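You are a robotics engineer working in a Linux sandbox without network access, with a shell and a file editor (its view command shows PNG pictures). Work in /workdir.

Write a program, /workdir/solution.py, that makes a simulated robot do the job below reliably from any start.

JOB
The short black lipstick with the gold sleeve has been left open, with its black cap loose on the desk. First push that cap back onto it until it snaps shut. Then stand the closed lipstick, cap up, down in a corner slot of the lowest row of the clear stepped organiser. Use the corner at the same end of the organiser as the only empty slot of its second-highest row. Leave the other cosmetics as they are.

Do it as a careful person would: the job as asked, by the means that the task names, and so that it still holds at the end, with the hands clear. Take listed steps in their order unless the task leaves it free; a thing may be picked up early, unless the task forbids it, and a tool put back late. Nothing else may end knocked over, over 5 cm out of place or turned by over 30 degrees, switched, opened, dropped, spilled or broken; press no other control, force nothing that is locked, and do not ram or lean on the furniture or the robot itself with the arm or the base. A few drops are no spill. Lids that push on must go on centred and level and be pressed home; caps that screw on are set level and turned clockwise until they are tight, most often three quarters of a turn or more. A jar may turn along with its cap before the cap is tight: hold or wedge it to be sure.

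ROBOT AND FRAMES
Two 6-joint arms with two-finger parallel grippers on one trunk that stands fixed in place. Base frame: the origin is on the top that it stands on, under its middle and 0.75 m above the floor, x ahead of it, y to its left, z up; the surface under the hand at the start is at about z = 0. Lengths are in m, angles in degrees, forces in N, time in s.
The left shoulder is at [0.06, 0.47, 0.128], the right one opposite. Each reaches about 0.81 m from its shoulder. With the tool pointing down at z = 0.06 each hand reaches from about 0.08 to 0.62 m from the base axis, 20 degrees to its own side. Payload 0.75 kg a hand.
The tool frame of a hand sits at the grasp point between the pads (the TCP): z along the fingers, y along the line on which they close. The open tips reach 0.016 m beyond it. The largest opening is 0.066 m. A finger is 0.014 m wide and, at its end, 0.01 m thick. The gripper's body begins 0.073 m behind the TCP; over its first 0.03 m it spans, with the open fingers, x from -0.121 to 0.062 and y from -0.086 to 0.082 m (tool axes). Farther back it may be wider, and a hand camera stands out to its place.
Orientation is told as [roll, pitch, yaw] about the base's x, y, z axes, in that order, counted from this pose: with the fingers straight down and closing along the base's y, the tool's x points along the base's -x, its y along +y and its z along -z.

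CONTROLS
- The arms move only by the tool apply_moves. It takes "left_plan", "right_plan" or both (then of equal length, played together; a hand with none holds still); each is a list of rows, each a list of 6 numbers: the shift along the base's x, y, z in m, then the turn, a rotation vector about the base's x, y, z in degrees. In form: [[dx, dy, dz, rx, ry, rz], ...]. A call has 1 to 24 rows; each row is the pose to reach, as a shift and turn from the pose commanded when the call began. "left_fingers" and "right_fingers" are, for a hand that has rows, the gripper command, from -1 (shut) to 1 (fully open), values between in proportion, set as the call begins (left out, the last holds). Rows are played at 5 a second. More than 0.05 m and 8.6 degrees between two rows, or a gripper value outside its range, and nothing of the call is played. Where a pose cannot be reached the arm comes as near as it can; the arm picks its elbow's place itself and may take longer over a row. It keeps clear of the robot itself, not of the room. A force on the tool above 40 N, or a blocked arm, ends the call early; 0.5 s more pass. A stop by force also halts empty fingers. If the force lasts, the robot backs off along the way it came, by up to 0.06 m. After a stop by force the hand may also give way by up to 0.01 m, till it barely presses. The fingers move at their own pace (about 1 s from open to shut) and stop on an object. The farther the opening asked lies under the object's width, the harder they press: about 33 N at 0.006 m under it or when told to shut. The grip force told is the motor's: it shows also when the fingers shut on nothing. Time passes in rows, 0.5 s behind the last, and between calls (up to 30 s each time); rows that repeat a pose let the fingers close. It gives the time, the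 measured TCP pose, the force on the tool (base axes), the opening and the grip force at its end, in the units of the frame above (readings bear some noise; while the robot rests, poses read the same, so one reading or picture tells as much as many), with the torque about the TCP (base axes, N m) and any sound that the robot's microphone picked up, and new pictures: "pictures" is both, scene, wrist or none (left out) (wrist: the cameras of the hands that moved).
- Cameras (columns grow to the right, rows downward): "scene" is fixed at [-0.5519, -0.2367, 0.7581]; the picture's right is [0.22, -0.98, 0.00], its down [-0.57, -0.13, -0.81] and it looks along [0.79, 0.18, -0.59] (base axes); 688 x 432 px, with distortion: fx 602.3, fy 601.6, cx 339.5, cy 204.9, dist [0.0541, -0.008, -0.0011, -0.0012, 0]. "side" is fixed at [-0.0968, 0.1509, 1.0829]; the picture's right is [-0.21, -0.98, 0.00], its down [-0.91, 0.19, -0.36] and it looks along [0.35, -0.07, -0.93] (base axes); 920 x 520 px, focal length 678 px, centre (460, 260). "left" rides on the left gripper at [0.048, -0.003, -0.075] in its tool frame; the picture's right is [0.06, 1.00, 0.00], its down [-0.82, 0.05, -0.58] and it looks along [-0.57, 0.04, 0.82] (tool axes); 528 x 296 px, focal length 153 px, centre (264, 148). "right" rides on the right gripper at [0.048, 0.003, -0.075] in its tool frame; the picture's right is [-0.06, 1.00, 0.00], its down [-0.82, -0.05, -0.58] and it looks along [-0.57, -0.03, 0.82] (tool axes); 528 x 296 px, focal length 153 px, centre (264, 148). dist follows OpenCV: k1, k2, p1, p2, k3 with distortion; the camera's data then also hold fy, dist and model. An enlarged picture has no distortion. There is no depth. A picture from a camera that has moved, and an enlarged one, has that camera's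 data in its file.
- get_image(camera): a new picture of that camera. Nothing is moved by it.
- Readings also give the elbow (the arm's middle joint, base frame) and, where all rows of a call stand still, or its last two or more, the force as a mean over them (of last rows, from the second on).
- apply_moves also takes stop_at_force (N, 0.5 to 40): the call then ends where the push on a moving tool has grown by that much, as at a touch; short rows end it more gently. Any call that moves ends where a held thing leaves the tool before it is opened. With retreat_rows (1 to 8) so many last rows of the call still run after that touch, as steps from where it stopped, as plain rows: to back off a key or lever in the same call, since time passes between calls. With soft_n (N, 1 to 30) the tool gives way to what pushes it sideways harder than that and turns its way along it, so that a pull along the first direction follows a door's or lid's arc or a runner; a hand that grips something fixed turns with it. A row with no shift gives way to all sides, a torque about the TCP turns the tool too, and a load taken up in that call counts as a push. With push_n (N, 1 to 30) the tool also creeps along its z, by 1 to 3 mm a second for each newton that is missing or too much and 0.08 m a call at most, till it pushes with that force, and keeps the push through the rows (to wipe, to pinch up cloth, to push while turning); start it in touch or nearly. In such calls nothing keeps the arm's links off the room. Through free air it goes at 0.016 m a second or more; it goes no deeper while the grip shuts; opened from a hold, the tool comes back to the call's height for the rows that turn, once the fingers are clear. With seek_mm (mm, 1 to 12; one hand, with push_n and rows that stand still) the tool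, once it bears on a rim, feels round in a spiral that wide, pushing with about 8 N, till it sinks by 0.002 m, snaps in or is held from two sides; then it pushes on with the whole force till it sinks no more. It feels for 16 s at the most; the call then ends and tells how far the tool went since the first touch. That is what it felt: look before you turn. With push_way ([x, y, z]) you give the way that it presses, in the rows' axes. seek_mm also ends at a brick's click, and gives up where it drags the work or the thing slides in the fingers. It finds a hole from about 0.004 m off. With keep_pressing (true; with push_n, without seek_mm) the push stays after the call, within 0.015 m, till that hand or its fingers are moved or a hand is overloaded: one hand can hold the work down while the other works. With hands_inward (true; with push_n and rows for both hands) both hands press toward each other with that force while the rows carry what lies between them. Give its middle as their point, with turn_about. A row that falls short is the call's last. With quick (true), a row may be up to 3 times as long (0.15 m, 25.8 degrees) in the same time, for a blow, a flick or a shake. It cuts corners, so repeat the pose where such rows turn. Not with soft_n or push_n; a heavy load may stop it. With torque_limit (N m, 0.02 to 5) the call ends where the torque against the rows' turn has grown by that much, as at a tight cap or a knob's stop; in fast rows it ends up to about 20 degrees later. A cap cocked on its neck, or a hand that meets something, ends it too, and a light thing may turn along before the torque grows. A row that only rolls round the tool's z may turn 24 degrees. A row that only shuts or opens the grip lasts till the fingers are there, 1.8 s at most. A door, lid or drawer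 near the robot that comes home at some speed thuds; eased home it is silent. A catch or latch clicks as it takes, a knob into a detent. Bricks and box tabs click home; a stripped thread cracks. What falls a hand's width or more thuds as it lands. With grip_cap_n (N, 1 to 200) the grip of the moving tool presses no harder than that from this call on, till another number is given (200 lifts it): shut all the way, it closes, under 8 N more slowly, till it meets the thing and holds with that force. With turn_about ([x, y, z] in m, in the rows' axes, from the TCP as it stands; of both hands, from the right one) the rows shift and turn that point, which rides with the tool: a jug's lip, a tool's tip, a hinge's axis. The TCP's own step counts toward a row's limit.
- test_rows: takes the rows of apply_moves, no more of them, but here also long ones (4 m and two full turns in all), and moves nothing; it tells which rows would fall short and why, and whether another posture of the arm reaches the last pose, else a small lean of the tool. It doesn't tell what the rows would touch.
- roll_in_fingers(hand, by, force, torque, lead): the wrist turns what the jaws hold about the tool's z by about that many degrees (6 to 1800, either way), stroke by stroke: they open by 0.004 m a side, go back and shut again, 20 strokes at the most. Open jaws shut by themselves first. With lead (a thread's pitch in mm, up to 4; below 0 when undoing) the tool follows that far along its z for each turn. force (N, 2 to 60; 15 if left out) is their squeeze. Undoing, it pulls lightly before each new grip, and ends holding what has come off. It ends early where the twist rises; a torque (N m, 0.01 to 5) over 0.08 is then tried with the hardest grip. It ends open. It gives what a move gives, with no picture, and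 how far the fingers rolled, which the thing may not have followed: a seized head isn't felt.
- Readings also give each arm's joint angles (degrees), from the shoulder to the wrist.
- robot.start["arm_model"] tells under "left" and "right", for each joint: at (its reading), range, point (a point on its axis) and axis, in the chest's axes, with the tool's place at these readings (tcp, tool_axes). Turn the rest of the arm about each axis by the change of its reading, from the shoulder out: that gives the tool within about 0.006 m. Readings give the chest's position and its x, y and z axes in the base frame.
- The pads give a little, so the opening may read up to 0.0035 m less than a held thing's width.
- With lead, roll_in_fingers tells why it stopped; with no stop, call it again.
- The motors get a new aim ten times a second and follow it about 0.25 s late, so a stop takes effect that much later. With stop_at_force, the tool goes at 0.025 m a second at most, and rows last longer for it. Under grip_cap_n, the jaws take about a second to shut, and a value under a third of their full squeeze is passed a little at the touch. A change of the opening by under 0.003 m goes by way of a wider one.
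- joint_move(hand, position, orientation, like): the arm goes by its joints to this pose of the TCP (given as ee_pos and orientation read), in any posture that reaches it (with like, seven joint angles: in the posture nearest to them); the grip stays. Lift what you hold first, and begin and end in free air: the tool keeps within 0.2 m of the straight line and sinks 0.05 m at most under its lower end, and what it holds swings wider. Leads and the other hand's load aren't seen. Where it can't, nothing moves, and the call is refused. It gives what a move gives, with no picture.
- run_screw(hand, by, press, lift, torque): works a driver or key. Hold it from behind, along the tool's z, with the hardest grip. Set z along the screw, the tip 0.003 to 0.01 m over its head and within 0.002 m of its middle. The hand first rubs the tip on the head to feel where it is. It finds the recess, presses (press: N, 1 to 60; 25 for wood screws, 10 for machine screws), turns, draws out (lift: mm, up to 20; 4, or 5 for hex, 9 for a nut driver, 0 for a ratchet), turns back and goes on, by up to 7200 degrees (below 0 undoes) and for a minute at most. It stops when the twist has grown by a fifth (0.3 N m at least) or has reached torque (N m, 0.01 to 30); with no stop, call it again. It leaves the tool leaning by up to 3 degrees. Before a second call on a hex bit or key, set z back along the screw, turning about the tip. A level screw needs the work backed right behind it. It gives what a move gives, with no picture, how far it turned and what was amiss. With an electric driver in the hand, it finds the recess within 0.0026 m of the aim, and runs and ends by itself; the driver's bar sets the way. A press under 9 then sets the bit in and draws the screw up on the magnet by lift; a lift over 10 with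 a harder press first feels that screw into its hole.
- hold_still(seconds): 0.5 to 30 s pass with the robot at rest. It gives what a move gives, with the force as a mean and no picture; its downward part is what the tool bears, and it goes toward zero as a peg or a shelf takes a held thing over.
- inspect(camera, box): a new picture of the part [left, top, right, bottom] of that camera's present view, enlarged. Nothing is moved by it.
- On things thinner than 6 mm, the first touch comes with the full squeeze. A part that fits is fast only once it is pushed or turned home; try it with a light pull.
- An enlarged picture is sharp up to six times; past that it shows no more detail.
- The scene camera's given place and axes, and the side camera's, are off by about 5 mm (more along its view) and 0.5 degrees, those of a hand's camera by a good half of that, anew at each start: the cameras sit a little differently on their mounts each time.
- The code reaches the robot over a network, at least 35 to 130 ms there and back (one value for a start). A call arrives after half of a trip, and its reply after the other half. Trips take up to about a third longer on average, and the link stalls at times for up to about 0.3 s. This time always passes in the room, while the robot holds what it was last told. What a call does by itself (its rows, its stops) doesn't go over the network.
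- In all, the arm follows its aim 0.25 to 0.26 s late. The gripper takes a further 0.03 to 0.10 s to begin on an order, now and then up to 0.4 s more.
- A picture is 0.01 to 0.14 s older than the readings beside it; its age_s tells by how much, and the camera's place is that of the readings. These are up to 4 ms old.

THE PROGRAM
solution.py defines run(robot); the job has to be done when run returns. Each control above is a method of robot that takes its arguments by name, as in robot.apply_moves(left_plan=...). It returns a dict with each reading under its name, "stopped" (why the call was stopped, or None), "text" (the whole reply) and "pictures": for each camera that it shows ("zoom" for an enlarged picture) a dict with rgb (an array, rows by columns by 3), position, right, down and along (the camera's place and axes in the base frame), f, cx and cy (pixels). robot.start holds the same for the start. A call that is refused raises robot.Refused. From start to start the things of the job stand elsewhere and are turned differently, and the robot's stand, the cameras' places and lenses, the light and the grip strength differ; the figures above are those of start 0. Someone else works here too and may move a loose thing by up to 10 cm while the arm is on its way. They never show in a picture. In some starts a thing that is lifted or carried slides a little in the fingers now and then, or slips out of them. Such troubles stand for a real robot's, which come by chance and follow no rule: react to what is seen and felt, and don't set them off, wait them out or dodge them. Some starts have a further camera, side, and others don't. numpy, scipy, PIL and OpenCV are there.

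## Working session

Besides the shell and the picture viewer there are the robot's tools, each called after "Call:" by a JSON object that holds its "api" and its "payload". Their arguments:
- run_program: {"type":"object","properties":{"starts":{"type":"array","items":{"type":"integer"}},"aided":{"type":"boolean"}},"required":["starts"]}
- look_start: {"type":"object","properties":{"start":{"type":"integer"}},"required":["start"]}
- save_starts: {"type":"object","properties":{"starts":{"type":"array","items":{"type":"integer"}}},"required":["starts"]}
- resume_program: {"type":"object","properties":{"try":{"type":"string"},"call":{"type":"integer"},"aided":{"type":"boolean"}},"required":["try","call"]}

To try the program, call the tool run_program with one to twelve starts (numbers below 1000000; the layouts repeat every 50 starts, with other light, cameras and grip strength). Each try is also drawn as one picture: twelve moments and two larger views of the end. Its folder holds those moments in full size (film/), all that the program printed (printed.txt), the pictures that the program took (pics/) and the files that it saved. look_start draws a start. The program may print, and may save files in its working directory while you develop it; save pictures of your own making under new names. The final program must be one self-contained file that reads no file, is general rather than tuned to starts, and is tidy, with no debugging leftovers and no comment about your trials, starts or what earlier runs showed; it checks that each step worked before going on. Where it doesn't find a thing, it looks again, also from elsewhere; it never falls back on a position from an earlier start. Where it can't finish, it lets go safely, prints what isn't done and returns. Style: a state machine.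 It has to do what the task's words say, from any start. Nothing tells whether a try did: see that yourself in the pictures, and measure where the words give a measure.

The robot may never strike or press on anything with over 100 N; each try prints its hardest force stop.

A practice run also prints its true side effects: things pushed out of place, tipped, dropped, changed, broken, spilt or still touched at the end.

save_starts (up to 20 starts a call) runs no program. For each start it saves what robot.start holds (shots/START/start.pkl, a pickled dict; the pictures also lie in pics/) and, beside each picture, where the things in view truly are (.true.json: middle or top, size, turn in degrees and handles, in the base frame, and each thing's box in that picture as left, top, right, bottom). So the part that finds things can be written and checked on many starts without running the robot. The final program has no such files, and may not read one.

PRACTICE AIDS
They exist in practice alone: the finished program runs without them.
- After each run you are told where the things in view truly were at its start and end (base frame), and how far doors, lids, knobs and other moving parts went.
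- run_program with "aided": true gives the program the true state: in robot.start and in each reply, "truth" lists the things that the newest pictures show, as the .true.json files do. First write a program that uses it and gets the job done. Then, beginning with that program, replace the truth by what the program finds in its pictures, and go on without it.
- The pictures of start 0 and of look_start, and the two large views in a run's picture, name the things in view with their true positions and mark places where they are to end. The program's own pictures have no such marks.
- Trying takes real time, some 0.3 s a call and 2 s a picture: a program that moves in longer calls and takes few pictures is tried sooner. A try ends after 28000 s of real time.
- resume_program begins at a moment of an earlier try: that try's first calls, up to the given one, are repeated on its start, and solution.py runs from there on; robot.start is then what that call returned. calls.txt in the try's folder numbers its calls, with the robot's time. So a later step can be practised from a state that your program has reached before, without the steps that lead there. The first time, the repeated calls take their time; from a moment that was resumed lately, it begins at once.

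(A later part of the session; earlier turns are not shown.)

```bash
cd /workdir && cat p0_head.py p1_geo.py p2_round.py p3_org.py
```

```text
"""Caps the open black lipstick and stands it in the organiser, with the right arm."""
from collections import Counter
from contextlib import suppress
from functools import cache, partial
from itertools import product
from typing import NamedTuple

import cv2
import numpy as np
from scipy.ndimage import gaussian_filter1d
from scipy.spatial.transform import Rotation

MM = 0.001
UP = np.array([0.0, 0.0, 1.0])
SIDES = np.array([[1, 0, 0], [0, 1, 0], [-1, 0, 0], [0, -1, 0]])

# The lipstick and its cap.
BODY_RADIUS = 9.7 * MM
BASE_HEIGHT = 28 * MM
OPEN_HEIGHT = 50 * MM
CAP_HEIGHT = 41 * MM
CLOSED_HEIGHT = BASE_HEIGHT + CAP_HEIGHT

# The organiser: the rims of its slots form one sloping grid.
ROWS, COLUMNS = 4, 6
ROW_PITCH = 25.55 * MM
COLUMN_PITCH = 25.85 * MM
FRONT_RIM = 17 * MM
ROW_RISE = 13.3 * MM
SLOT_FLOOR = 3 * MM
TALLEST = 160 * MM  # of the things in the upper rows


class Setback(Exception):
    """A step did not turn out as it should."""


# ---------------------------------------------------------------- geometry

def norm(v):
    return np.linalg.norm(v, axis=-1)


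def unit(v):
    return v / np.maximum(norm(v), 1e-12)[..., None]


def dot(a, b):
    return (a * b).sum(-1)


def across(v, axis=UP):
    """The part of v that is square to the axis."""
    return v - dot(v, axis)[..., None] * axis


def rotation(vector):
    return Rotation.from_rotvec(vector).as_matrix()


def turn_between(start, end):
    return Rotation.from_matrix(end @ start.T).as_rotvec()


def angle_between(a, b):
    return np.degrees(np.arctan2(norm(np.cross(a, b)), a @ b))


def aligning(a, b):
    """The least rotation that takes direction a to direction b."""
    return rotation(unit(np.cross(a, b)) * np.radians(angle_between(a, b)))


def tool_axes(yaw, lean=0.0, roll=0.0):
    """Tool orientation; a positive lean brings the wrist over to the camera's side."""
    turned = Rotation.from_euler("xyz", [roll, -lean, yaw], degrees=True)
    return turned.as_matrix() @ np.diag([-1.0, 1.0, -1.0])


class Pose(NamedTuple):
    """A place and axes (as columns). A thing's place is the middle of its foot, its axis is z."""
    p: np.ndarray
    R: np.ndarray = np.eye(3)

    @property
    def axis(self):
        return self.R[:, 2]

    @property
    def heading(self):
        """Degrees from straight ahead to the x axis."""
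        return np.degrees(np.arctan2(self.R[1, 0], self.R[0, 0]))

    @property
    def stands(self):
        return self.axis[2] > 0.7

    def at(self, height):
        return self.p + height * self.axis

    def shifted(self, by):
        return Pose(self.p + by, self.R)

    def local(self, points):
        return (points - self.p) @ self.R

    def world(self, points):
        return self.p + points @ self.R.T

    def into(self, frame):
        return Pose(frame.local(self.p), frame.R.T @ self.R)

    def out_of(self, frame):
        return Pose(frame.world(self.p), frame.R @ self.R)

    def hides(self, points, eye, radius, low, high):
        """Which points a cylinder on this axis covers, seen from the eye."""
        start, way = points - self.p, eye - points
        flat_start, flat_way = across(start, self.axis), across(way, self.axis)
        a, b = dot(flat_way, flat_way) + 1e-15, dot(flat_start, flat_way)
        root = np.sqrt(np.maximum(b * b - a * (dot(flat_start, flat_start) - radius ** 2), 0))
        ends = [(h - start @ self.axis) / (way @ self.axis + 1e-12) for h in (low, high)]
        enters = np.maximum(np.maximum((-b - root) / a, np.minimum(*ends)), 0.002)
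        return enters < np.minimum((-b + root) / a, np.maximum(*ends))


# ---------------------------------------------------------------- pictures

FLARE = 12  # added to brightness wherever ratios are taken, so that grain in the dark counts little


def shade(brightness):
    return np.log(brightness + FLARE)


def blurred(image, pixels):
    return cv2.GaussianBlur(image, (0, 0), pixels)


class View:
    """A picture with its camera."""

    def __init__(self, picture):
        self.rgb = np.asarray(picture["rgb"], np.float32)
        self.grey = self.rgb.mean(2)
        self.gold = self.rgb[..., 0] - self.rgb[..., 2]
        self.size = np.array(self.grey.shape[::-1])
        self.eye = np.array(picture["position"], float)
        self.axes = Rotation.from_matrix(
            [picture["right"], picture["down"], picture["along"]]).as_matrix()
        self.focal = np.array([picture["f"], picture.get("fy") or picture["f"]], float)
        self.centre = np.array([picture["cx"], picture["cy"]]) - 0.5
        self.distortion = picture.get("dist")

    def project(self, points):
        local = (points - self.eye) @ self.axes.T
        flat = local[..., :2] / np.maximum(local[..., 2:], 1e-3)
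        if self.distortion is not None:
            k1, k2, p1, p2, k3 = self.distortion
            r2 = np.minimum(dot(flat, flat), 4.0)[..., None]
            gain = 1 + r2 * (k1 + r2 * (k2 + r2 * k3)) + 2 * (flat @ [p2, p1])[..., None]
            flat = flat * gain + r2 * np.array([p2, p1])
        return flat * self.focal + self.centre

    def shows(self, pixels, margin=3):
        return ((pixels > margin) & (pixels < self.size - 1 - margin)).all(-1)

    def pixel_size(self, point):
        return max((point - self.eye) @ self.axes[2], 0.01) / self.focal[0]


def sample(image, pixels):
    """The image's values at the pixels, interpolated."""
    flat = pixels.reshape(-1, 2).astype(np.float32)
    rows = np.resize(flat, (len(flat) // 4096 + 1, 4096, 2))
    values = cv2.remap(image, rows, None, cv2.INTER_LINEAR, borderMode=cv2.BORDER_REPLICATE)
    return values.ravel()[:len(flat)].reshape(pixels.shape[:-1])


def enlarge(robot, name, camera, points, margin):
    """An enlarged picture of the points, with so many metres to spare around them."""
    pixels = camera.project(np.array(points))
    spare = margin / camera.pixel_size(np.mean(points, 0))
    share = np.clip(((np.ptp(pixels, axis=0) + 2 * spare) / camera.size).max(), 1 / 6, 1)
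    size = np.floor(share * camera.size)
    corner = np.clip(np.round((pixels.min(0) + pixels.max(0) - size) / 2), 0, camera.size - size)
    box = [int(edge) for edge in (*corner, *(corner + size))]
    return View(robot.inspect(camera=name, box=box)["pictures"]["zoom"])


def edge_offsets(view, model, points, tangents, normals, reach):
    """Per point: pixels to the model's nearest edge, pixels per metre that way, and a weight."""
    pixels = view.project(points)
    along = unit(view.project(points + 1e-4 * tangents) - pixels)
    out = along[:, ::-1] * [1, -1]
    scale = dot(view.project(points + 1e-4 * normals) - pixels, out) / 1e-4
    out *= np.sign(scale)[:, None]
    steps = np.arange(-reach - 8, reach + 8.01, 0.5)
    grid = (pixels[:, None, None] + steps[:, None, None] * out[:, None, None]
            + np.array([[-1.5], [0], [1.5]]) * along[:, None, None])
    strength = model.strength(view, grid, view.pixel_size(points.mean(0)))
    peaks = (strength >= np.roll(strength, 1, 1)) & (strength >= np.roll(strength, -1, 1))
    merit = peaks * strength * np.exp(-0.5 * (steps / reach) ** 2)
    rows, best = np.arange(len(points)), np.where(np.abs(steps) > reach, -1e9, merit).argmax(1)
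    before, top, after = (strength[rows, best + k] for k in (-1, 0, 1))
    fine = 0.5 * (before - after) / np.minimum(before - 2 * top + after, -1e-6)
    weight = np.minimum(top, 1) * (peaks[rows, best] & (top > 0.17) & view.shows(pixels))
    return steps[best] + 0.5 * np.clip(fine, -1, 1), np.abs(scale), weight


def fit(view, model, guess, hidden=None, slack=2 * MM, tilt=10.0):
    """Fits the model's edges to the picture's. Gives its pose and the share of edges that agree.

    slack is how far off the guess may be in the picture, tilt how stiffly its axes are held.
    """
    pose = guess
    prior = np.diag([1e4] * 3 + [np.radians(tilt) ** -2] * 3)
    for reach in [*np.geomspace(max(slack / view.pixel_size(guess.p), 2.0), 2.0, 5), 2.0]:
        points, tangents, normals, seen = model.outline(pose, view.eye)
        offsets, scale, weight = edge_offsets(view, model, points, tangents, normals, reach)
        seen = seen & view.shows(view.project(points))
        if hidden:
            seen &= ~hidden(points, view.eye)
        jacobian = np.c_[normals, np.cross(points - pose.p, normals)] * scale[:, None]
        pull = prior @ np.r_[guess.p - pose.p, turn_between(pose.R, guess.R)]
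        step = np.zeros(6)
        for _ in range(6):
            trust = weight * seen / (1 + ((offsets - jacobian @ step) / (0.2 * reach)) ** 2)
            step = np.linalg.solve(jacobian.T @ (jacobian * trust[:, None]) + prior,
                                   jacobian.T @ (trust * offsets) + pull)
        pose = Pose(pose.p + step[:3], rotation(step[3:]) @ pose.R)
    agree = seen & (weight > 0) & (np.abs(offsets - jacobian @ step) < 1.2)
    return pose, agree.sum() / max(seen.sum(), 0.3 * len(seen))


def best_fit(view, model, guesses, hidden=None, slack=3 * MM, **options):
    """The best of the fits from several guesses."""
    fits = [fit(view, model, guess, hidden, slack, **options) for guess in guesses]
    return max(fits, key=lambda entry: entry[1], default=(None, 0))


def best_apart(scored, count, distance, height=0.0):
    """The best of the scored poses that lie so far from each other at that height; best first."""
    chosen = []
    for _, pose in sorted(scored, key=lambda entry: -entry[0]):
        if all(norm(pose.at(height) - other.at(height)) > distance for other in chosen):
            chosen.append(pose)
        if len(chosen) == count:
            break
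    return chosen


# ---------------------------------------------------------------- the cap and the lipstick

DARK, BRIGHT, GOLD = (1, 0), (-1, 0), (0, -1)  # how grey and gold change outward over an edge
FOOT, SIDE, TOP = -1, 0, 1


class Round:
    """The outline of a round thing.

    Each edge is (part, radius, height or span of heights, rounding, contrast), in mm. The part
    is a cylinder's side or the circle at one of its ends. Where the thing is made of several
    cylinders, the solids (radius, low, high) tell how each hides the edges of the others; a plain
    thing is one cylinder, whose outline is the same either way round.
    """

    def __init__(self, name, height, grip, edges, solids=()):
        self.name, self.height, self.grip = name, height, grip
        self.solids, self.plain = np.array(solids) * MM, not solids
        rows = []
        for part, radius, span, rounding, contrast in edges:
            heights = np.resize(np.linspace(np.min(span), np.max(span), 16), 32)
            rows += [(part, t, radius * MM, z * MM, rounding * MM, *contrast)
                     for t, z in zip(np.linspace(-1, 1, 32), heights)]
        self.table = np.array(rows)

    def outline(self, pose, eye, pick=slice(None)):
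        """Edge points, tangents, outward normals and visibility; pose.p may hold many places."""
        part, t, radius, height, rounding = self.table[pick, :5].T[..., None]
        foot, axis = pose.p[..., None, :], pose.axis
        toward = across(eye - foot, axis)
        grazing = np.arccos(np.minimum(radius / norm(toward)[..., None], 1))
        facing = part * (dot(eye - foot, axis)[..., None] - height) > 0
        bearing = np.where(facing, np.pi + t * (np.pi - grazing),
                           grazing * np.where(part == SIDE, np.sign(t), 0.95 * t))
        outward = np.cos(bearing) * unit(toward) + np.sin(bearing) * np.cross(axis, unit(toward))
        points = foot + radius * outward + height * axis
        tangents = np.where(part == SIDE, axis, np.cross(axis, outward))
        normals = unit(np.cross(tangents, points - eye))
        normals *= np.sign(dot(normals, outward + part * axis))[..., None]
        points = points + rounding * normals
        seen = np.ones(points.shape[:-1], bool)
        for width, low, high in self.solids:
            own = (low <= height[:, 0]) & (height[:, 0] <= high)
            seen &= own | ~Pose(foot, pose.R).hides(points, eye, width, low, high)
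        return points, tangents, normals, seen

    def strength(self, view, grid, pixel_size):
        """How strong an edge of the right contrast each line of samples crosses."""
        profile = sum(self.table[:, [5 + k]] * sample(image, grid).mean(2)
                      for k, image in enumerate((view.grey, view.gold)))
        return gaussian_filter1d(profile, 1.4, axis=1, order=1) / 6

    def likeness(self, view, poses, gap, hidden):
        """How well the picture shows the thing at each place, by the contrast over its outline."""
        pick = slice(2, None, 4)
        points, _, normals, seen = self.outline(poses, view.eye, pick)
        inner, outer = view.project(points - gap * normals), view.project(points + gap * normals)
        blur = max(0.3 * gap / view.pixel_size(poses.p.mean(0)), 0.4)
        grey = blurred(shade(view.grey), blur) / 0.6
        gold = blurred(view.gold / (view.grey + FLARE), blur) / 0.25
        step = sum(self.table[pick, 5 + k] * (sample(image, outer) - sample(image, inner))
                   for k, image in enumerate((grey, gold)))
        if hidden:
            seen &= ~hidden(points, view.eye)
        return dot(np.clip(step, -1, 1), seen & view.shows(outer)) / np.maximum(seen.sum(-1), 12)

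    def peaks(self, view, guess, radius, hidden):
        """Scored poses that the picture suggests, from the guess moved over the desk."""
        gap = max(2.2 * MM, 1.3 * view.pixel_size(guess.p))
        steps = np.arange(-radius, radius, 0.6 * gap)
        feet = guess.p + np.stack(np.meshgrid(steps, steps, [0.0]), -1).reshape(-1, 3)
        toward = unit(across(view.eye - feet, guess.axis))
        body, aside = feet + 10 * MM * guess.axis + 7 * MM * toward, np.cross(guess.axis, toward)
        pixels = view.project(body + np.array([0, -15 * MM, 15 * MM])[:, None, None] * aside)
        middle, left, right = sample(view.grey, pixels) + FLARE
        feet = feet[(middle < 0.65 * np.maximum(left, right)) & view.shows(pixels[0])]
        if not len(feet):
            return
        scores = np.hstack([self.likeness(view, Pose(batch, guess.R), gap, hidden)
                            for batch in np.array_split(feet, len(feet) // 1500 + 1)])
        while scores.max() > 0.55:
            distance = norm(feet - feet[scores.argmax()])
            weights = (distance < 2 * gap) * np.maximum(scores - scores.max() + 0.08, 0)
            yield scores.max(), Pose(weights @ feet / weights.sum(), guess.R)
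            scores[distance < 2 * BODY_RADIUS] = 0

    def search(self, view, guesses, radius, hidden=None, count=1):
        """The likeliest poses within the radius of the guesses; best first."""
        scored = [peak for guess in guesses for peak in self.peaks(view, guess, radius, hidden)]
        return best_apart(scored, count, BODY_RADIUS, self.height / 2)

    def attitudes(self, thing):
        """Two lists of guesses at the thing's place: standing, and lying in any direction."""
        place = thing.p if thing.stands else thing.at(self.height / 2) - BODY_RADIUS * UP
        lying = [Rotation.from_euler("yz", [90, heading], degrees=True).as_matrix()
                 for heading in range(0, 180 if self.plain else 360, 12)]
        return [Pose(place)], [Pose(place + BODY_RADIUS * UP - self.height / 2 * axes[:, 2], axes)
                               for axes in lying]

    def flipped(self, thing):
        return Pose(thing.at(self.height), thing.R * [1, -1, -1])

    def right_way_round(self, view, thing):
        """A lying thing's pose, told from its nearer end: the foot has a hole or a red label."""
        near, far = sorted((thing, self.flipped(thing)), key=lambda pose: norm(pose.p - view.eye))
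        line = view.project(near.at(np.arange(-10, 4)[:, None] * MM))
        red, green, _ = (sample(channel, line) + FLARE for channel in cv2.split(view.rgb))
        return near if shows_hole(view, near) or np.percentile(red / green, 80) > 1.25 else far


def shows_hole(view, thing):
    """Whether the thing's foot faces the camera and is much darker within its rim than on it."""
    toward = view.eye - thing.p
    arc = [rotation(turn * thing.axis) @ unit(across(toward, thing.axis))
           for turn in np.linspace(-1.8, 1.8, 25)]
    radii = np.array([3, 8, 8.5, 9])[:, None, None] * MM
    middle, *rim = sample(view.grey, view.project(thing.p + radii * arc))
    return toward @ thing.axis < 0 and np.median(middle) < 0.5 * np.median(np.max(rim, 0))


CAP = Round("cap", CAP_HEIGHT, 33 * MM,
            [(FOOT, 9.4, 0.3, 0.3, DARK), (SIDE, 9.7, (2, 39), 0, DARK),
             (TOP, 8.45, 39.7, 1.25, DARK)])
OPEN = Round("open lipstick", OPEN_HEIGHT, 26 * MM,
             [(FOOT, 8.3, 1.7, 1.4, DARK), (SIDE, 9.7, (3, 27), 0, DARK),
              (TOP, 8.9, 27.1, 0.8, DARK), (FOOT, 7.65, 28, 0, BRIGHT),
              (SIDE, 7.45, (33, 49), 0, GOLD), (TOP, 7.2, 49.5, 0.4, GOLD)],
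             solids=[(10.2, 0, 27.5), (8.2, 28, 50)])
CLOSED = Round("closed lipstick", CLOSED_HEIGHT, BASE_HEIGHT + CAP.grip,
               [(FOOT, 8.3, 1.7, 1.4, DARK), (SIDE, 9.7, (3, 27), 0, DARK),
                (SIDE, 9.7, (30, 67), 0, DARK), (TOP, 8.45, 67.7, 1.25, DARK)])

# ---------------------------------------------------------------- the organiser

def rim_points(rows, columns):
    """Points on the plane of the rims, in the organiser's frame, by row and column lines.

    That frame lies on the desk under the middle of the front rim, with x toward the back.
    """
    rows, columns = (grid.ravel() for grid in np.meshgrid(rows, columns))
    return np.c_[rows * ROW_PITCH, (columns - COLUMNS / 2) * COLUMN_PITCH,
                 FRONT_RIM + rows * ROW_RISE]


def among_tall_things(organiser, points):
    """Whether any point is in the space of the filled rows, or of what stands behind them."""
    x, _, z = organiser.local(points).T
    return np.any((x > (ROWS - 2) * ROW_PITCH) & (z < TALLEST))


def between_lines(first, last):
    """Places along a line of slots that keep off the crossings."""
    return (np.arange(first, last)[:, None] + np.linspace(0.18, 0.82, 5)).ravel()


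class Rims:
    """Stretches of the organiser's rims, which show as thin bright lines."""

    def __init__(self, lengthwise, rising):
        self.points = np.vstack([lengthwise, rising])
        self.tangents = np.repeat([[0, 1, 0], unit(np.array([ROW_PITCH, 0, ROW_RISE]))],
                                  [len(lengthwise), len(rising)], axis=0)

    def outline(self, pose, eye):
        points, tangents = pose.world(self.points), self.tangents @ pose.R.T
        return points, tangents, unit(np.cross(tangents, points - eye)), np.ones(len(points), bool)

    def strength(self, view, grid, pixel_size):
        """How much brighter each sample is than both of its sides."""
        width = np.clip(2 * MM / pixel_size, 1.5, 7.0)
        profile = gaussian_filter1d(shade(sample(view.grey, grid).mean(2)), 0.7 * width, axis=1)
        sides = [np.roll(profile, way * int(round(2 * width)), 1) for way in (-1, 1)]
        return (profile - np.mean(sides, 0)) * (profile > np.maximum(*sides)) / 0.12

    def showing(self, view, pose, hidden):
        """How clearly the picture has these lines, from 0 to 1; NaN if too few are in sight."""
        points, tangents, normals, _ = self.outline(pose, view.eye)
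        reach = max(0.8 * MM / view.pixel_size(pose.p), 1.0)
        seen = view.shows(view.project(points))
        if hidden:
            seen &= ~hidden(points, view.eye)
        weights = edge_offsets(view, self, points, tangents, normals, reach)[2][seen]
        return weights.mean() if len(weights) >= 8 else np.nan


LOW_RIMS = Rims(rim_points(range(3), between_lines(0, COLUMNS)),
                rim_points(between_lines(0, 2), range(COLUMNS + 1)))

# The outermost slots at the front and at both ends, each with the step to where no more follow.
BORDERS = ((Rims(rim_points([0], between_lines(0, COLUMNS)),
                 rim_points(between_lines(0, 1), range(COLUMNS + 1))), [-ROW_PITCH, 0, -ROW_RISE]),
           (Rims(rim_points(range(3), between_lines(0, 1)),
                 rim_points(between_lines(0, 2), [0])), [0, -COLUMN_PITCH, 0]),
           (Rims(rim_points(range(3), between_lines(COLUMNS - 1, COLUMNS)),
                 rim_points(between_lines(0, 2), [COLUMNS])), [0, COLUMN_PITCH, 0]))


def borders(view, pose, hidden=None):
    """How clearly lines show at the front and both ends: just within, and just beyond."""
    return [np.array([rims.showing(view, pose.shifted(beyond * pose.R @ step), hidden)
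                      for rims, step in BORDERS]) for beyond in (0, 1)]


def line_map(layer, degrees):
    """Where a map of the desk has a thin bright line that runs in the given direction."""
    way = np.array([np.sin(np.radians(degrees)), np.cos(np.radians(degrees))])
    stroke, flanks = np.zeros((7, 7), np.float32), np.zeros((7, 7), np.uint8)
    cv2.line(stroke, *np.round(3 + np.outer([-3, 3], way)).astype(int).tolist(), 1.0)
    flanks[tuple(np.round(3 + np.outer([-2.4, 2.4], way * [1, -1])).astype(int).T)] = 1
    along = cv2.filter2D(layer, -1, stroke / stroke.sum())
    lift = np.clip((along - cv2.dilate(along, flanks, borderType=cv2.BORDER_REFLECT)) / 0.05, 0, 1)
    return cv2.blur(cv2.dilate(lift, np.ones((2, 2))), (2, 2), anchor=(0, 0))


def grid_candidates(view, centre, radius, yaws, heights, count=8, cell=1.6 * MM):
    """Poses on the desk that put the most of the lower rims on bright lines; best first."""
    rims = Rims(rim_points(range(3), np.arange(0.5, COLUMNS)),
                rim_points([0.25, 0.75, 1.25, 1.75], range(COLUMNS + 1)))
    size, border = 2 * int(radius / cell) + 1, int(norm(rims.points).max() / cell) + 2
    steps = (np.arange(size + 2 * border) - size // 2 - border) * cell
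    desk = centre + np.stack(np.broadcast_arrays(steps[:, None], steps, 0.0), -1)
    smooth = blurred(shade(view.grey), 0.4 * cell / view.pixel_size(centre))

    @cache
    def layer(z):
        return sample(smooth, view.project(desk + z * UP))

    @cache
    def lines(z, degrees):
        return line_map(layer(z), degrees)

    found = []
    for height, yaw in product(heights, yaws):
        axes = rotation(np.radians(yaw) * UP)
        points, tangents, _, _ = rims.outline(Pose(centre + height * UP, axes), view.eye)
        rays = points - view.eye
        seen_as = tangents - rays * tangents[:, 2:] / rays[:, 2:]
        directions = np.round(np.degrees(np.arctan2(seen_as[:, 1], seen_as[:, 0])) / 15) % 12 * 15
        corners = np.round((points - centre) / cell).astype(int) + border
        score = sum(lines(z, degrees)[i:i + size, j:j + size]
                    for (i, j, _), z, degrees in zip(corners, points[:, 2], directions))
        score /= len(points)
        peaks = score == cv2.dilate(score, np.ones((9, 9)))
        found += [(score[i, j], Pose(desk[i + border, j + border] + height * UP, axes))
                  for i, j in np.argwhere(peaks & (score > max(0.7 * score.max(), 0.3)))]
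    return best_apart(found, count, 12 * MM)


def shows_whole_width(view, organiser):
    return view.shows(view.project(organiser.world(LOW_RIMS.points))).mean() > 0.9


def glimpse_organiser(view, centre):
    """Its rough pose in a wide picture: where the grid fits and goes no farther. Or None."""
    best, least = None, 0.5
    candidates = grid_candidates(view, centre, 0.3, range(0, 360, 3), (0.0,))
    for guess, shift in product(candidates, (0, 3, -3)):
        guess = guess.shifted(shift * MM * guess.R[:, 0])
        pose, share = fit(view, LOW_RIMS, guess, slack=3 * MM, tilt=0.1)
        merit = share - 0.5 * np.nan_to_num(borders(view, pose)[1]).max()
        if merit > least and shows_whole_width(view, pose):
            best, least = pose, merit
    return best


def find_organiser(view, rough, radius, hidden):
    """Its pose in a close picture, or None.

    The grid fits nearly as well when slid along its own lines, so such slides are tried, and it
    has to be seen to stop at its front and at one of its ends.
    """
    yaws, heights = rough.heading + np.arange(-9, 10, 3), (-0.01, 0.0, 0.01)
    candidates = grid_candidates(view, rough.p, radius, yaws, heights)
    first, _ = best_fit(view, LOW_RIMS, candidates, hidden, tilt=5)
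    rows = sorted(np.arange(-8, 9) / 5, key=lambda row: (row % 1 > 0, abs(row)))
    best, least = None, 0.8
    for row, column in product(rows, (0, -1, 1, -2, 2)) if first else ():
        slide = first.R @ [row * ROW_PITCH, column * COLUMN_PITCH, row * ROW_RISE]
        pose, share = fit(view, LOW_RIMS, first.shifted(slide), hidden, slack=3 * MM, tilt=5)
        within, beyond = borders(view, pose, hidden)
        front, *ends = (within > 0.4) & (beyond < 0.28)
        if share > least and front and any(ends):
            best, least = pose, share
        if least > 0.9:
            break
    return best


def corner_column(view, organiser):
    """The end column on the side of the second-highest row's only empty slot; None if unclear.

    A thing shows its foot in the front half of its slot; an empty slot looks like the lower ones.
    """
    channels = cv2.split(shade(blurred(view.rgb, 1)))

    def colours(row, column):
        points = rim_points(row + np.linspace(0.1, 0.55, 10), column + np.linspace(0.2, 0.8, 12))
        pixels = view.project(organiser.world(points))
        return np.stack([sample(channel, pixels) for channel in channels], -1)

    tints = []
    for column in range(COLUMNS):
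        change = colours(ROWS - 2, column) - np.median(colours(ROWS - 3, column), 0)
        tint = np.maximum(np.ptp(change, axis=1), np.abs(change.mean(1)) / 5)
        tints.append(np.percentile(tint, 75))
    palest, next_palest = sorted(tints)[:2]
    if palest > 0.08 or next_palest < 2 * palest + 0.02 or not shows_whole_width(view, organiser):
        return None
    return 0 if np.argmin(tints) < COLUMNS / 2 else COLUMNS - 1
```

```bash
cd /workdir && cat p4_arm.py p5_hand.py
```

```text
# ---------------------------------------------------------------- the arms

class Arm:
    """One arm. Its commands lead each joint by that joint's sag and friction."""

    FRICTION = np.radians([0.15, 0.26, 0.42, 0.1, 0.2, 0.14])
    LOAD_FRICTION = np.radians([0, 1.8, 0, 0, 0, 0])  # per metre of the tool's lever
    SAG = np.radians([0, 2.75, 1.27, 2.35, 1.25, 0])  # likewise
    WIDEST = 66 * MM

    def __init__(self, robot, side):
        self.robot, self.side = robot, side
        model, chest = robot.start["arm_model"][side], np.array(robot.start["chest position"])
        self.real = [i for i, axis in enumerate(model["axis"]) if any(axis)]
        self.joint_axes = unit(np.array(model["axis"])[self.real])
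        self.joint_points = np.array(model["point"])[self.real] + chest
        self.model_joints = np.radians(model["at"])[self.real]
        self.model_tool = Pose(np.array(model["tcp"]) + chest,
                               Rotation.from_matrix(np.transpose(model["tool_axes"])).as_matrix())
        self.extra_sag, self.extra_friction = np.zeros((2, 6))
        self.heard = ""
        self.read(robot.start)
        self.commanded = self.pose
        self.camera = View(robot.start["pictures"][side])
        self.mount = Pose((self.camera.eye - self.pose.p) @ self.pose.R,
                          self.camera.axes @ self.pose.R)

    def read(self, reply):
        roll, pitch, yaw = reply[self.side + "_orientation"]
        self.pose = Pose(np.array(reply[self.side + "_ee_pos"]), tool_axes(yaw, -pitch, roll))
        angles = np.radians(reply[self.side + "_joint angles"])[self.real]
        self.joints = self.refine(self.pose, angles)
        self.width = reply[self.side + "_gripper_width"]
        self.heard += reply.get("heard") or ""

    # Kinematics.

    def chain(self, joints):
        """The tool's pose and its Jacobian."""
        turned, moved, lines = np.eye(3), np.zeros(3), []
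        changes = joints - self.model_joints
        for axis, point, angle in zip(self.joint_axes, self.joint_points, changes):
            lines.append((turned @ axis, turned @ point + moved))
            turn = rotation(axis * angle)
            moved, turned = moved + turned @ (point - turn @ point), turned @ turn
        tool = Pose(turned @ self.model_tool.p + moved, turned @ self.model_tool.R)
        return tool, np.array([np.r_[np.cross(a, tool.p - p), a] for a, p in lines]).T

    def refine(self, pose, joints):
        """Joint angles for the pose, near the given ones."""
        for _ in range(40):
            tool, jacobian = self.chain(joints)
            error = np.r_[pose.p - tool.p, turn_between(tool.R, pose.R)]
            step = np.linalg.solve(jacobian.T @ jacobian + 1e-8 * np.eye(6), jacobian.T @ error)
            joints = joints + step * min(1.0, 0.3 / max(np.abs(step).max(), 1e-9))
            if np.abs(step).max() < 1e-6:
                break
        return joints

    def bearing(self, point):
        """Degrees from straight ahead to the point, about this arm's waist."""
        x, y, _ = point - self.joint_points[0]
        return np.degrees(np.arctan2(y, x))

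    def solve(self, pose):
        """Joint angles for the pose, with the elbow up and the wrist not flipped."""
        waist, yaw = self.bearing(pose.p), np.degrees(np.arctan2(-pose.R[0, 1], pose.R[1, 1]))
        joints = self.refine(pose, np.radians([waist, 0, 90, 0, 90, waist - yaw]))
        return (joints + np.pi) % (2 * np.pi) - np.pi

    def nudged(self, joints, point, by):
        """The pose that shifts a point which rides with the tool, and leaves the wrist joints."""
        tool, jacobian = self.chain(joints)
        motion = jacobian[:3] + np.cross(jacobian[3:].T, point - tool.p).T
        return self.chain(joints + np.r_[np.linalg.solve(motion[:, :3], by), 0, 0, 0])[0]

    def route(self, start, goal, step):
        """Joint angles that take the tool along a straight line, easing in and out."""
        first, last = self.chain(start)[0], self.solve(goal)
        stages = [self.chain(joints)[0].R for joints in np.linspace(start, last, 5)]
        turn = 4 * max(norm(turn_between(a, b)) for a, b in zip(stages, stages[1:]))
        turn = max(turn, np.abs(last - start).max())
        count = max(norm(goal.p - first.p) / step, np.degrees(turn) / 6)
        path = []
        for t in np.linspace(0, 1, int(1.5 * count) + 2)[1:]:
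            t = t * t * (3 - 2 * t)
            joints = start + t * (last - start)
            on_line = Pose(first.p + t * (goal.p - first.p), self.chain(joints)[0].R)
            path.append(self.refine(on_line, joints))

    def aim(self, joints, way=0):
        """The pose to command so that the joints, each going its way, get there."""
        lever = self.chain(joints)[1][2]
        friction = self.FRICTION + self.LOAD_FRICTION * np.abs(lever) + self.extra_friction
        return self.chain(joints + self.SAG * lever + self.extra_sag + friction * way)[0]

    def rows(self, poses):
        """The poses as shifts and turns from the commanded one; the turns may pass half a turn."""
        rows, last = [], np.zeros(3)
        for p, R in poses:
            turn = turn_between(self.commanded.R, R)
            last = min(turn, turn - 2 * np.pi * unit(turn), key=lambda option: norm(option - last))
            rows.append(np.r_[p - self.commanded.p, np.degrees(last)].tolist())
        return rows

    def allows(self, rows):
        try:
            reply = self.robot.test_rows(**{self.side + "_plan": rows})
        except self.robot.Refused:
            return False
        return "every row is in reach" in reply["text"]

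    def can_reach(self, poses, margin):
        """Whether the arm can go to the first pose and on through the others, with a margin."""
        way = self.route(self.joints, poses[0], 0.05)
        way = [self.chain(joints)[0] for joints in way[len(way) // 6::len(way) // 6 + 1]]
        way += [pose.shifted(margin * side) for pose in poses for side in SIDES]
        return self.allows(self.rows(way))

    # Motion.

    def apply(self, rows, **options):
        reply = self.robot.apply_moves(**{self.side + "_plan": rows}, **options)
        self.read(reply)
        return reply["stopped"] or "out of reach" in reply["text"] and "out of reach"

    def play(self, poses, **options):
        for first in range(0, len(poses), 24):
            batch = poses[first:first + 24]
            trouble = self.apply(self.rows(batch), **options)
            if trouble:
                self.make_room()
                self.commanded = self.aim(self.joints)
                raise Setback(f"the arm stopped short: {trouble}")
            self.commanded = batch[-1]

    def make_room(self):
        """Where the arm is at the edge of its reach, steps a little away from that edge."""
        free = [side for side in SIDES if self.allows([[*(12 * MM * side).tolist(), 0, 0, 0]])]
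        if np.any(np.sum(free, 0)):
            by = 20 * MM if self.pose.p[2] > 0.11 else 7 * MM
            self.apply([[*(by * unit(np.sum(free, 0))).tolist(), 0, 0, 0]] * 2)

    def move(self, goal, step=0.025, free=True, **options):
        """Moves straight to the pose. Short moves through free air trim the leads."""
        start = self.joints
        path = self.route(start, goal, step)
        change = np.diff(np.vstack([start, path]), axis=0)
        ways = np.sign(change) * (np.abs(change).sum(0) > np.radians(0.08))
        aims = [self.aim(joints, way) for joints, way in zip(path, ways)]
        self.play([*aims, aims[-1], aims[-1], self.aim(path[-1])], **options)
        if np.abs(path[-1] - start).max() > np.radians(5):
            self.extra_sag, self.extra_friction = np.zeros((2, 6))
        elif free:
            short = np.clip(path[-1] - self.joints, -0.01, 0.01)
            self.extra_sag += 0.25 * short
            self.extra_friction += 0.25 * short * ways[-1]

    def travel(self, goal, height, **options):
        """Goes up, over and down to the pose, with the TCP no lower than the height on the way."""
        if self.pose.p[2] < height - 0.02:
            self.move(self.pose.shifted((height - self.pose.p[2]) * UP), step=0.015)
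        if goal.p[2] < height - 0.02:
            self.move(goal.shifted((height - goal.p[2]) * UP))
        self.move(goal, **options)

    def nudge(self, point, by, **options):
        self.move(self.nudged(self.joints, point, by), step=4 * MM, **options)

    def settle(self, goal, within=1 * MM):
        for _ in range(4):
            if norm(goal.p - self.pose.p) < within:
                break
            self.nudge(self.pose.p, goal.p - self.pose.p)

    def push(self, way, force, rows):
        """Goes on that way until it presses with the force."""
        self.play([self.commanded] * rows, push_n=force, push_way=way.tolist())
        self.commanded = self.pose

    def reset_command(self):
        """In free air, after a push or a stop: gives the robot a known pose to count rows from."""
        aim = self.aim(self.joints)
        angles = Rotation.from_matrix(aim.R @ tool_axes(0)).as_euler("xyz", degrees=True)
        with suppress(self.robot.Refused):
            self.read(self.robot.joint_move(hand=self.side, position=aim.p.tolist(),
                                            orientation=angles.tolist()))
            self.commanded = aim

    def opened(self, width):
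        """The option of a move that sets the fingers to this width."""
        return {self.side + "_fingers": 2 * width / self.WIDEST - 1}

    def fingers(self, width):
        self.play([self.commanded] * 6, **self.opened(width))

    # The hand's camera.

    def look(self):
        return View(self.robot.get_image(camera=self.side)["pictures"][self.side])

    def zoom(self, points, margin):
        self.camera.eye = self.pose.p + self.pose.R @ self.mount.p
        self.camera.axes = self.mount.R @ self.pose.R.T
        return enlarge(self.robot, self.side, self.camera, points, margin)

    def pose_in(self, view):
        """The tool's pose when the hand's camera took the picture."""
        axes = view.axes.T @ self.mount.R
        return Pose(view.eye - axes @ self.mount.p, axes)



LEAN = 15.0           # of the tool against the axis of the thing that it grips
LOOK_LEAN = 25.0      # for a first look: from straight above, a glossy side mirrors the desk
LOW_LEAN = -20.0      # for a thing that lies, so that it can be stood up with the same grip
OPENING = 40 * MM
FINGER_WIDTH = 14 * MM
FINGERTIP = 17.5 * MM  # beyond the TCP
TRAVEL_HEIGHT = 0.125  # of the TCP on its way over the desk
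IN_SIGHT = np.array([35, 0, 105]) * MM  # in the tool's frame: seen well, past a held cap too
HAND_BODY = np.array(list(product(range(-121, 63, 3), range(-86, 83, 3), (-73, -88, -103)))) * MM


def grip_pose(model, thing, yaw, lean=LEAN, above=0.0):
    """The tool's pose for a grip; at a thing that lies, the fingertips stay just off the desk."""
    forward = tool_axes(yaw)[:, 0]
    turn = aligning(max(UP, forward, -forward, key=lambda way: way @ thing.axis), thing.axis)
    above += 0 if thing.stands else 11 * MM
    return Pose(thing.at(model.grip) + above * turn[:, 2], turn @ tool_axes(yaw, lean))


def footprint(tool):
    """The part of the desk over which the hand's body is too low to pass a standing lipstick."""
    points = tool.world(HAND_BODY)
    return across(points[points[:, 2] < OPEN_HEIGHT + 5 * MM])


def look_pose(point, yaw, lean=LOOK_LEAN):
    axes = tool_axes(yaw, lean)
    return Pose(point - axes @ IN_SIGHT, axes)


def usual_hold(model):
    """How a thing sits in the tool's frame when it is gripped as planned."""
    return Pose(np.zeros(3)).into(grip_pose(model, Pose(np.zeros(3)), 0))


def holding(held, foot, yaw, up=UP, tilt=0.0):
    """The tool's pose that has a held thing's foot there and its top tilted toward the camera."""
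    axes = tool_axes(yaw, LEAN + tilt)
    axis = rotation(np.radians(tilt) * unit(np.cross(up, axes[:, 0]))) @ up
    axes = aligning(axes @ held.axis, axis) @ axes
    return Pose(foot - axes @ held.p, axes)


class Hand(Arm):
    """The working arm. load is the model of what it holds, held that thing's pose in the tool,
    and origin the place on the desk where that stood."""

    load = held = origin = None

    @property
    def thing(self):
        return self.held.out_of(self.pose)

    @property
    def lean(self):
        """Of the tool against the axis of the held thing."""
        return np.degrees(np.arctan2(-self.held.axis[0], -self.held.axis[2]))

    @property
    def reach_down(self):
        """From the TCP to the held thing's foot, along its axis."""
        return -self.held.p @ self.held.axis

    @property
    def holds_well(self):
        """Whether the thing sits so that it can be worked with."""
        return 7 < self.lean < 30 and abs(self.reach_down - self.load.grip) < 10 * MM

    def resting(self, spot, yaw):
        """The tool's pose that stands the thing on the spot, or lays it if the grip is unfit."""
        steepest = 45 + 0.6 * self.reach_down / MM  # beyond it, the camera would touch the desk
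        if -30 < self.lean < steepest + 15:
            return holding(self.held, spot, yaw, tilt=min(steepest - self.lean, 0))
        if abs(self.lean) > 140:  # upside down: on its edge, it tips over when let go
            return holding(self.load.flipped(self.held), spot + 7 * MM * UP, yaw, tilt=42)
        axis = unit(across(tool_axes(yaw) @ self.held.axis))
        return holding(self.held, spot + BODY_RADIUS * UP - self.load.height / 2 * axis, yaw, axis)

    def yaws(self, place, widest=180):
        """Yaws for working at a place; first those that face sideways, where the arm is finest."""
        offs = sorted(range(-widest, widest + 1, 15), key=abs)
        return [self.bearing(place) - 90 - off for off in offs]

    # Seeing.

    def cover(self, view):
        """Tells which points the fingers and the held thing hide in the picture."""
        tool, half = self.pose_in(view), self.width / 2
        thing = self.load and self.held.out_of(tool)

        def hidden(points, eye):
            start, way = tool.local(eye), (points - eye) @ tool.R
            share = (start[0] - FINGER_WIDTH / 2) / np.maximum(-way[..., 0], 1e-6)
            aside = np.abs(start[1] + share * way[..., 1]) - half
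            depth = start[2] + share * way[..., 2]
            covered = (share < 1) & (aside > 0) & (depth < FINGERTIP - 0.75 * aside)
            if thing:
                covered |= thing.hides(points, eye, BODY_RADIUS + 0.5 * MM, -0.5 * MM,
                                       self.load.height)
            return covered

        return hidden

    def spot(self, model, guess, radius, any_way=False):
        """A thing's pose, from a close look within the radius of the guess."""
        view = self.zoom([guess.p, guess.at(model.height)], radius + 12 * MM)
        cover = self.cover(view)
        likely = []
        for guesses in ([guess], *model.attitudes(guess)) if any_way else ([guess],):
            likely += model.search(view, guesses, radius, cover, count=3)
            pose, share = best_fit(view, model, likely, cover)
            if share > 0.88:
                break
        if share < 0.65:
            raise Setback(f"the {model.name} is not where it was")
        if any_way and not pose.stands and model.plain:
            return model.right_way_round(view, pose)
        return pose

    def fit_held(self, view, model, held, **options):
        tool = self.pose_in(view)

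        def behind_fingers(points, eye):
            x, y, z = tool.local(points).T / MM
            return (x < 10) & (np.abs(y) > 6.5) & (z < 18.5)

        pose, share = fit(view, model, held.out_of(tool), behind_fingers, **options)
        return pose.into(tool), share

    def measure_load(self, model=None):
        """Finds how the thing sits in the fingers; model is what it should have become by now."""
        model = model or self.load
        if self.width < 10 * MM:
            self.load = None
            raise Setback(f"the {model.name} is not in the fingers")
        foot = self.load.height - model.height
        view = self.zoom([self.thing.at(foot - 8 * MM), self.thing.at(self.load.height)], 13 * MM)
        best, (least, leeway) = 0, (0.6, 14 * MM) if model is self.load else (0.85, 7 * MM)
        for swing, slide in product((0, -12, 12, -24, 24), (0, 5, -5, 10)):
            turn = rotation([0, np.radians(swing), 0])
            guess = Pose(turn @ self.held.at(foot - slide * MM), turn @ self.held.R)
            held, share = self.fit_held(view, model, guess, slack=3 * MM, tilt=5)
            if share > best + 0.05 and abs(self.held.local(held.p)[2] - foot) < leeway:
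                found, best = held, share
            if best > 0.9:
                break
        if best < least:
            raise Setback(f"the {model.name} cannot be made out in the fingers")
        self.load, self.held = model, found

    def check_way_up(self):
        """Notices if the held cap has its opening at the top, as it may after a fall."""
        turned = self.load.flipped(self.held)
        view = self.zoom([self.pose.world(turned.p)], 20 * MM)
        if shows_hole(view, turned.out_of(self.pose_in(view))):
            self.held = turned

    def follow_load(self, view):
        """Checks in a picture that the thing still sits as it did."""
        held, share = self.fit_held(view, self.load, self.held, slack=1.5 * MM, tilt=0.3)
        if share < 0.5 or norm(held.p - self.held.p) > 1.2 * MM or self.width < 10 * MM:
            self.measure_load()
        else:
            self.held = Pose(held.p, self.held.R)

    # Handling.

    def way_down(self, model, thing, yaw, lean):
        """Poses for the first look, the approach and the grip."""
        low = grip_pose(model, thing, yaw, lean)
        nearer = 0 if thing.stands else model.height / 3 * tool_axes(yaw)[:, 0]
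        return [look_pose(thing.at(model.height / 2) + nearer, yaw), low.shifted(30 * MM * UP), low]

    def choose_grip(self, model, thing, organiser, neighbour):
        """Yaw and lean for a grip that is in reach and keeps the hand off the other things."""
        if thing.stands:
            grips = list(product((LEAN, 25, 35), self.yaws(thing.p)))
        else:
            along = np.degrees(np.arctan2(thing.axis[1], thing.axis[0]))
            grips = [(LOW_LEAN, along), *product((5, 20, 35), (along, along + 180))]
        for margin, (lean, yaw) in product((25, 18, 10, 0), grips):
            way = self.way_down(model, thing, yaw, lean)
            if among_tall_things(organiser, way[-1].world(HAND_BODY)):
                continue
            if neighbour and margin:
                gap = across(neighbour.p - way[-1].p)
                beside = norm(gap) < 60 * MM and abs(unit(gap) @ tool_axes(yaw)[:, 1]) > 0.6
                if beside or (norm(footprint(way[-1]) - neighbour.p) < 25 * MM).any():
                    continue
            if self.can_reach(way, margin * MM):
                return yaw, lean
        raise Setback(f"the {model.name} is out of reach")

    def grip(self, model, thing, organiser, neighbour):
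        """Grips a thing on the desk from above."""
        for _ in range(4):
            yaw, lean = self.choose_grip(model, thing, organiser, neighbour)
            first_look = self.way_down(model, thing, yaw, lean)[0]
            self.travel(first_look, TRAVEL_HEIGHT, **self.opened(OPENING))
            expected, thing = thing, self.spot(model, thing, 45 * MM, any_way=True)
            if (angle_between(expected.axis, thing.axis) < 25
                    and self.can_reach(self.way_down(model, thing, yaw, lean), 13 * MM)):
                break
        for above, within in ((model.height - model.grip + 25 * MM, 3 * MM), (0, 1 * MM)):
            self.move(grip_pose(model, thing, yaw, lean, above), step=0.012)
            self.settle(grip_pose(model, thing, yaw, lean, above), within)
            thing = self.spot(model, thing, 12 * MM if thing.stands else 30 * MM)
        held = thing.into(self.pose)
        self.fingers(0)
        self.load, self.origin = model, thing.p * [1, 1, 0]
        self.held = Pose(held.p * [1, 0, 1], aligning(UP, unit(held.axis * [1, 0, 1])))
        if abs(self.width - 2 * BODY_RADIUS) > 4 * MM:
            self.release()
            raise Setback(f"the fingers missed the {model.name}")

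    def release(self):
        self.load = None
        self.fingers(OPENING)

    def rise(self, by):
        """Draws straight up, away from whatever it touches."""
        self.move(self.pose.shifted(by * UP), step=0.008, free=False)
        self.reset_command()
```

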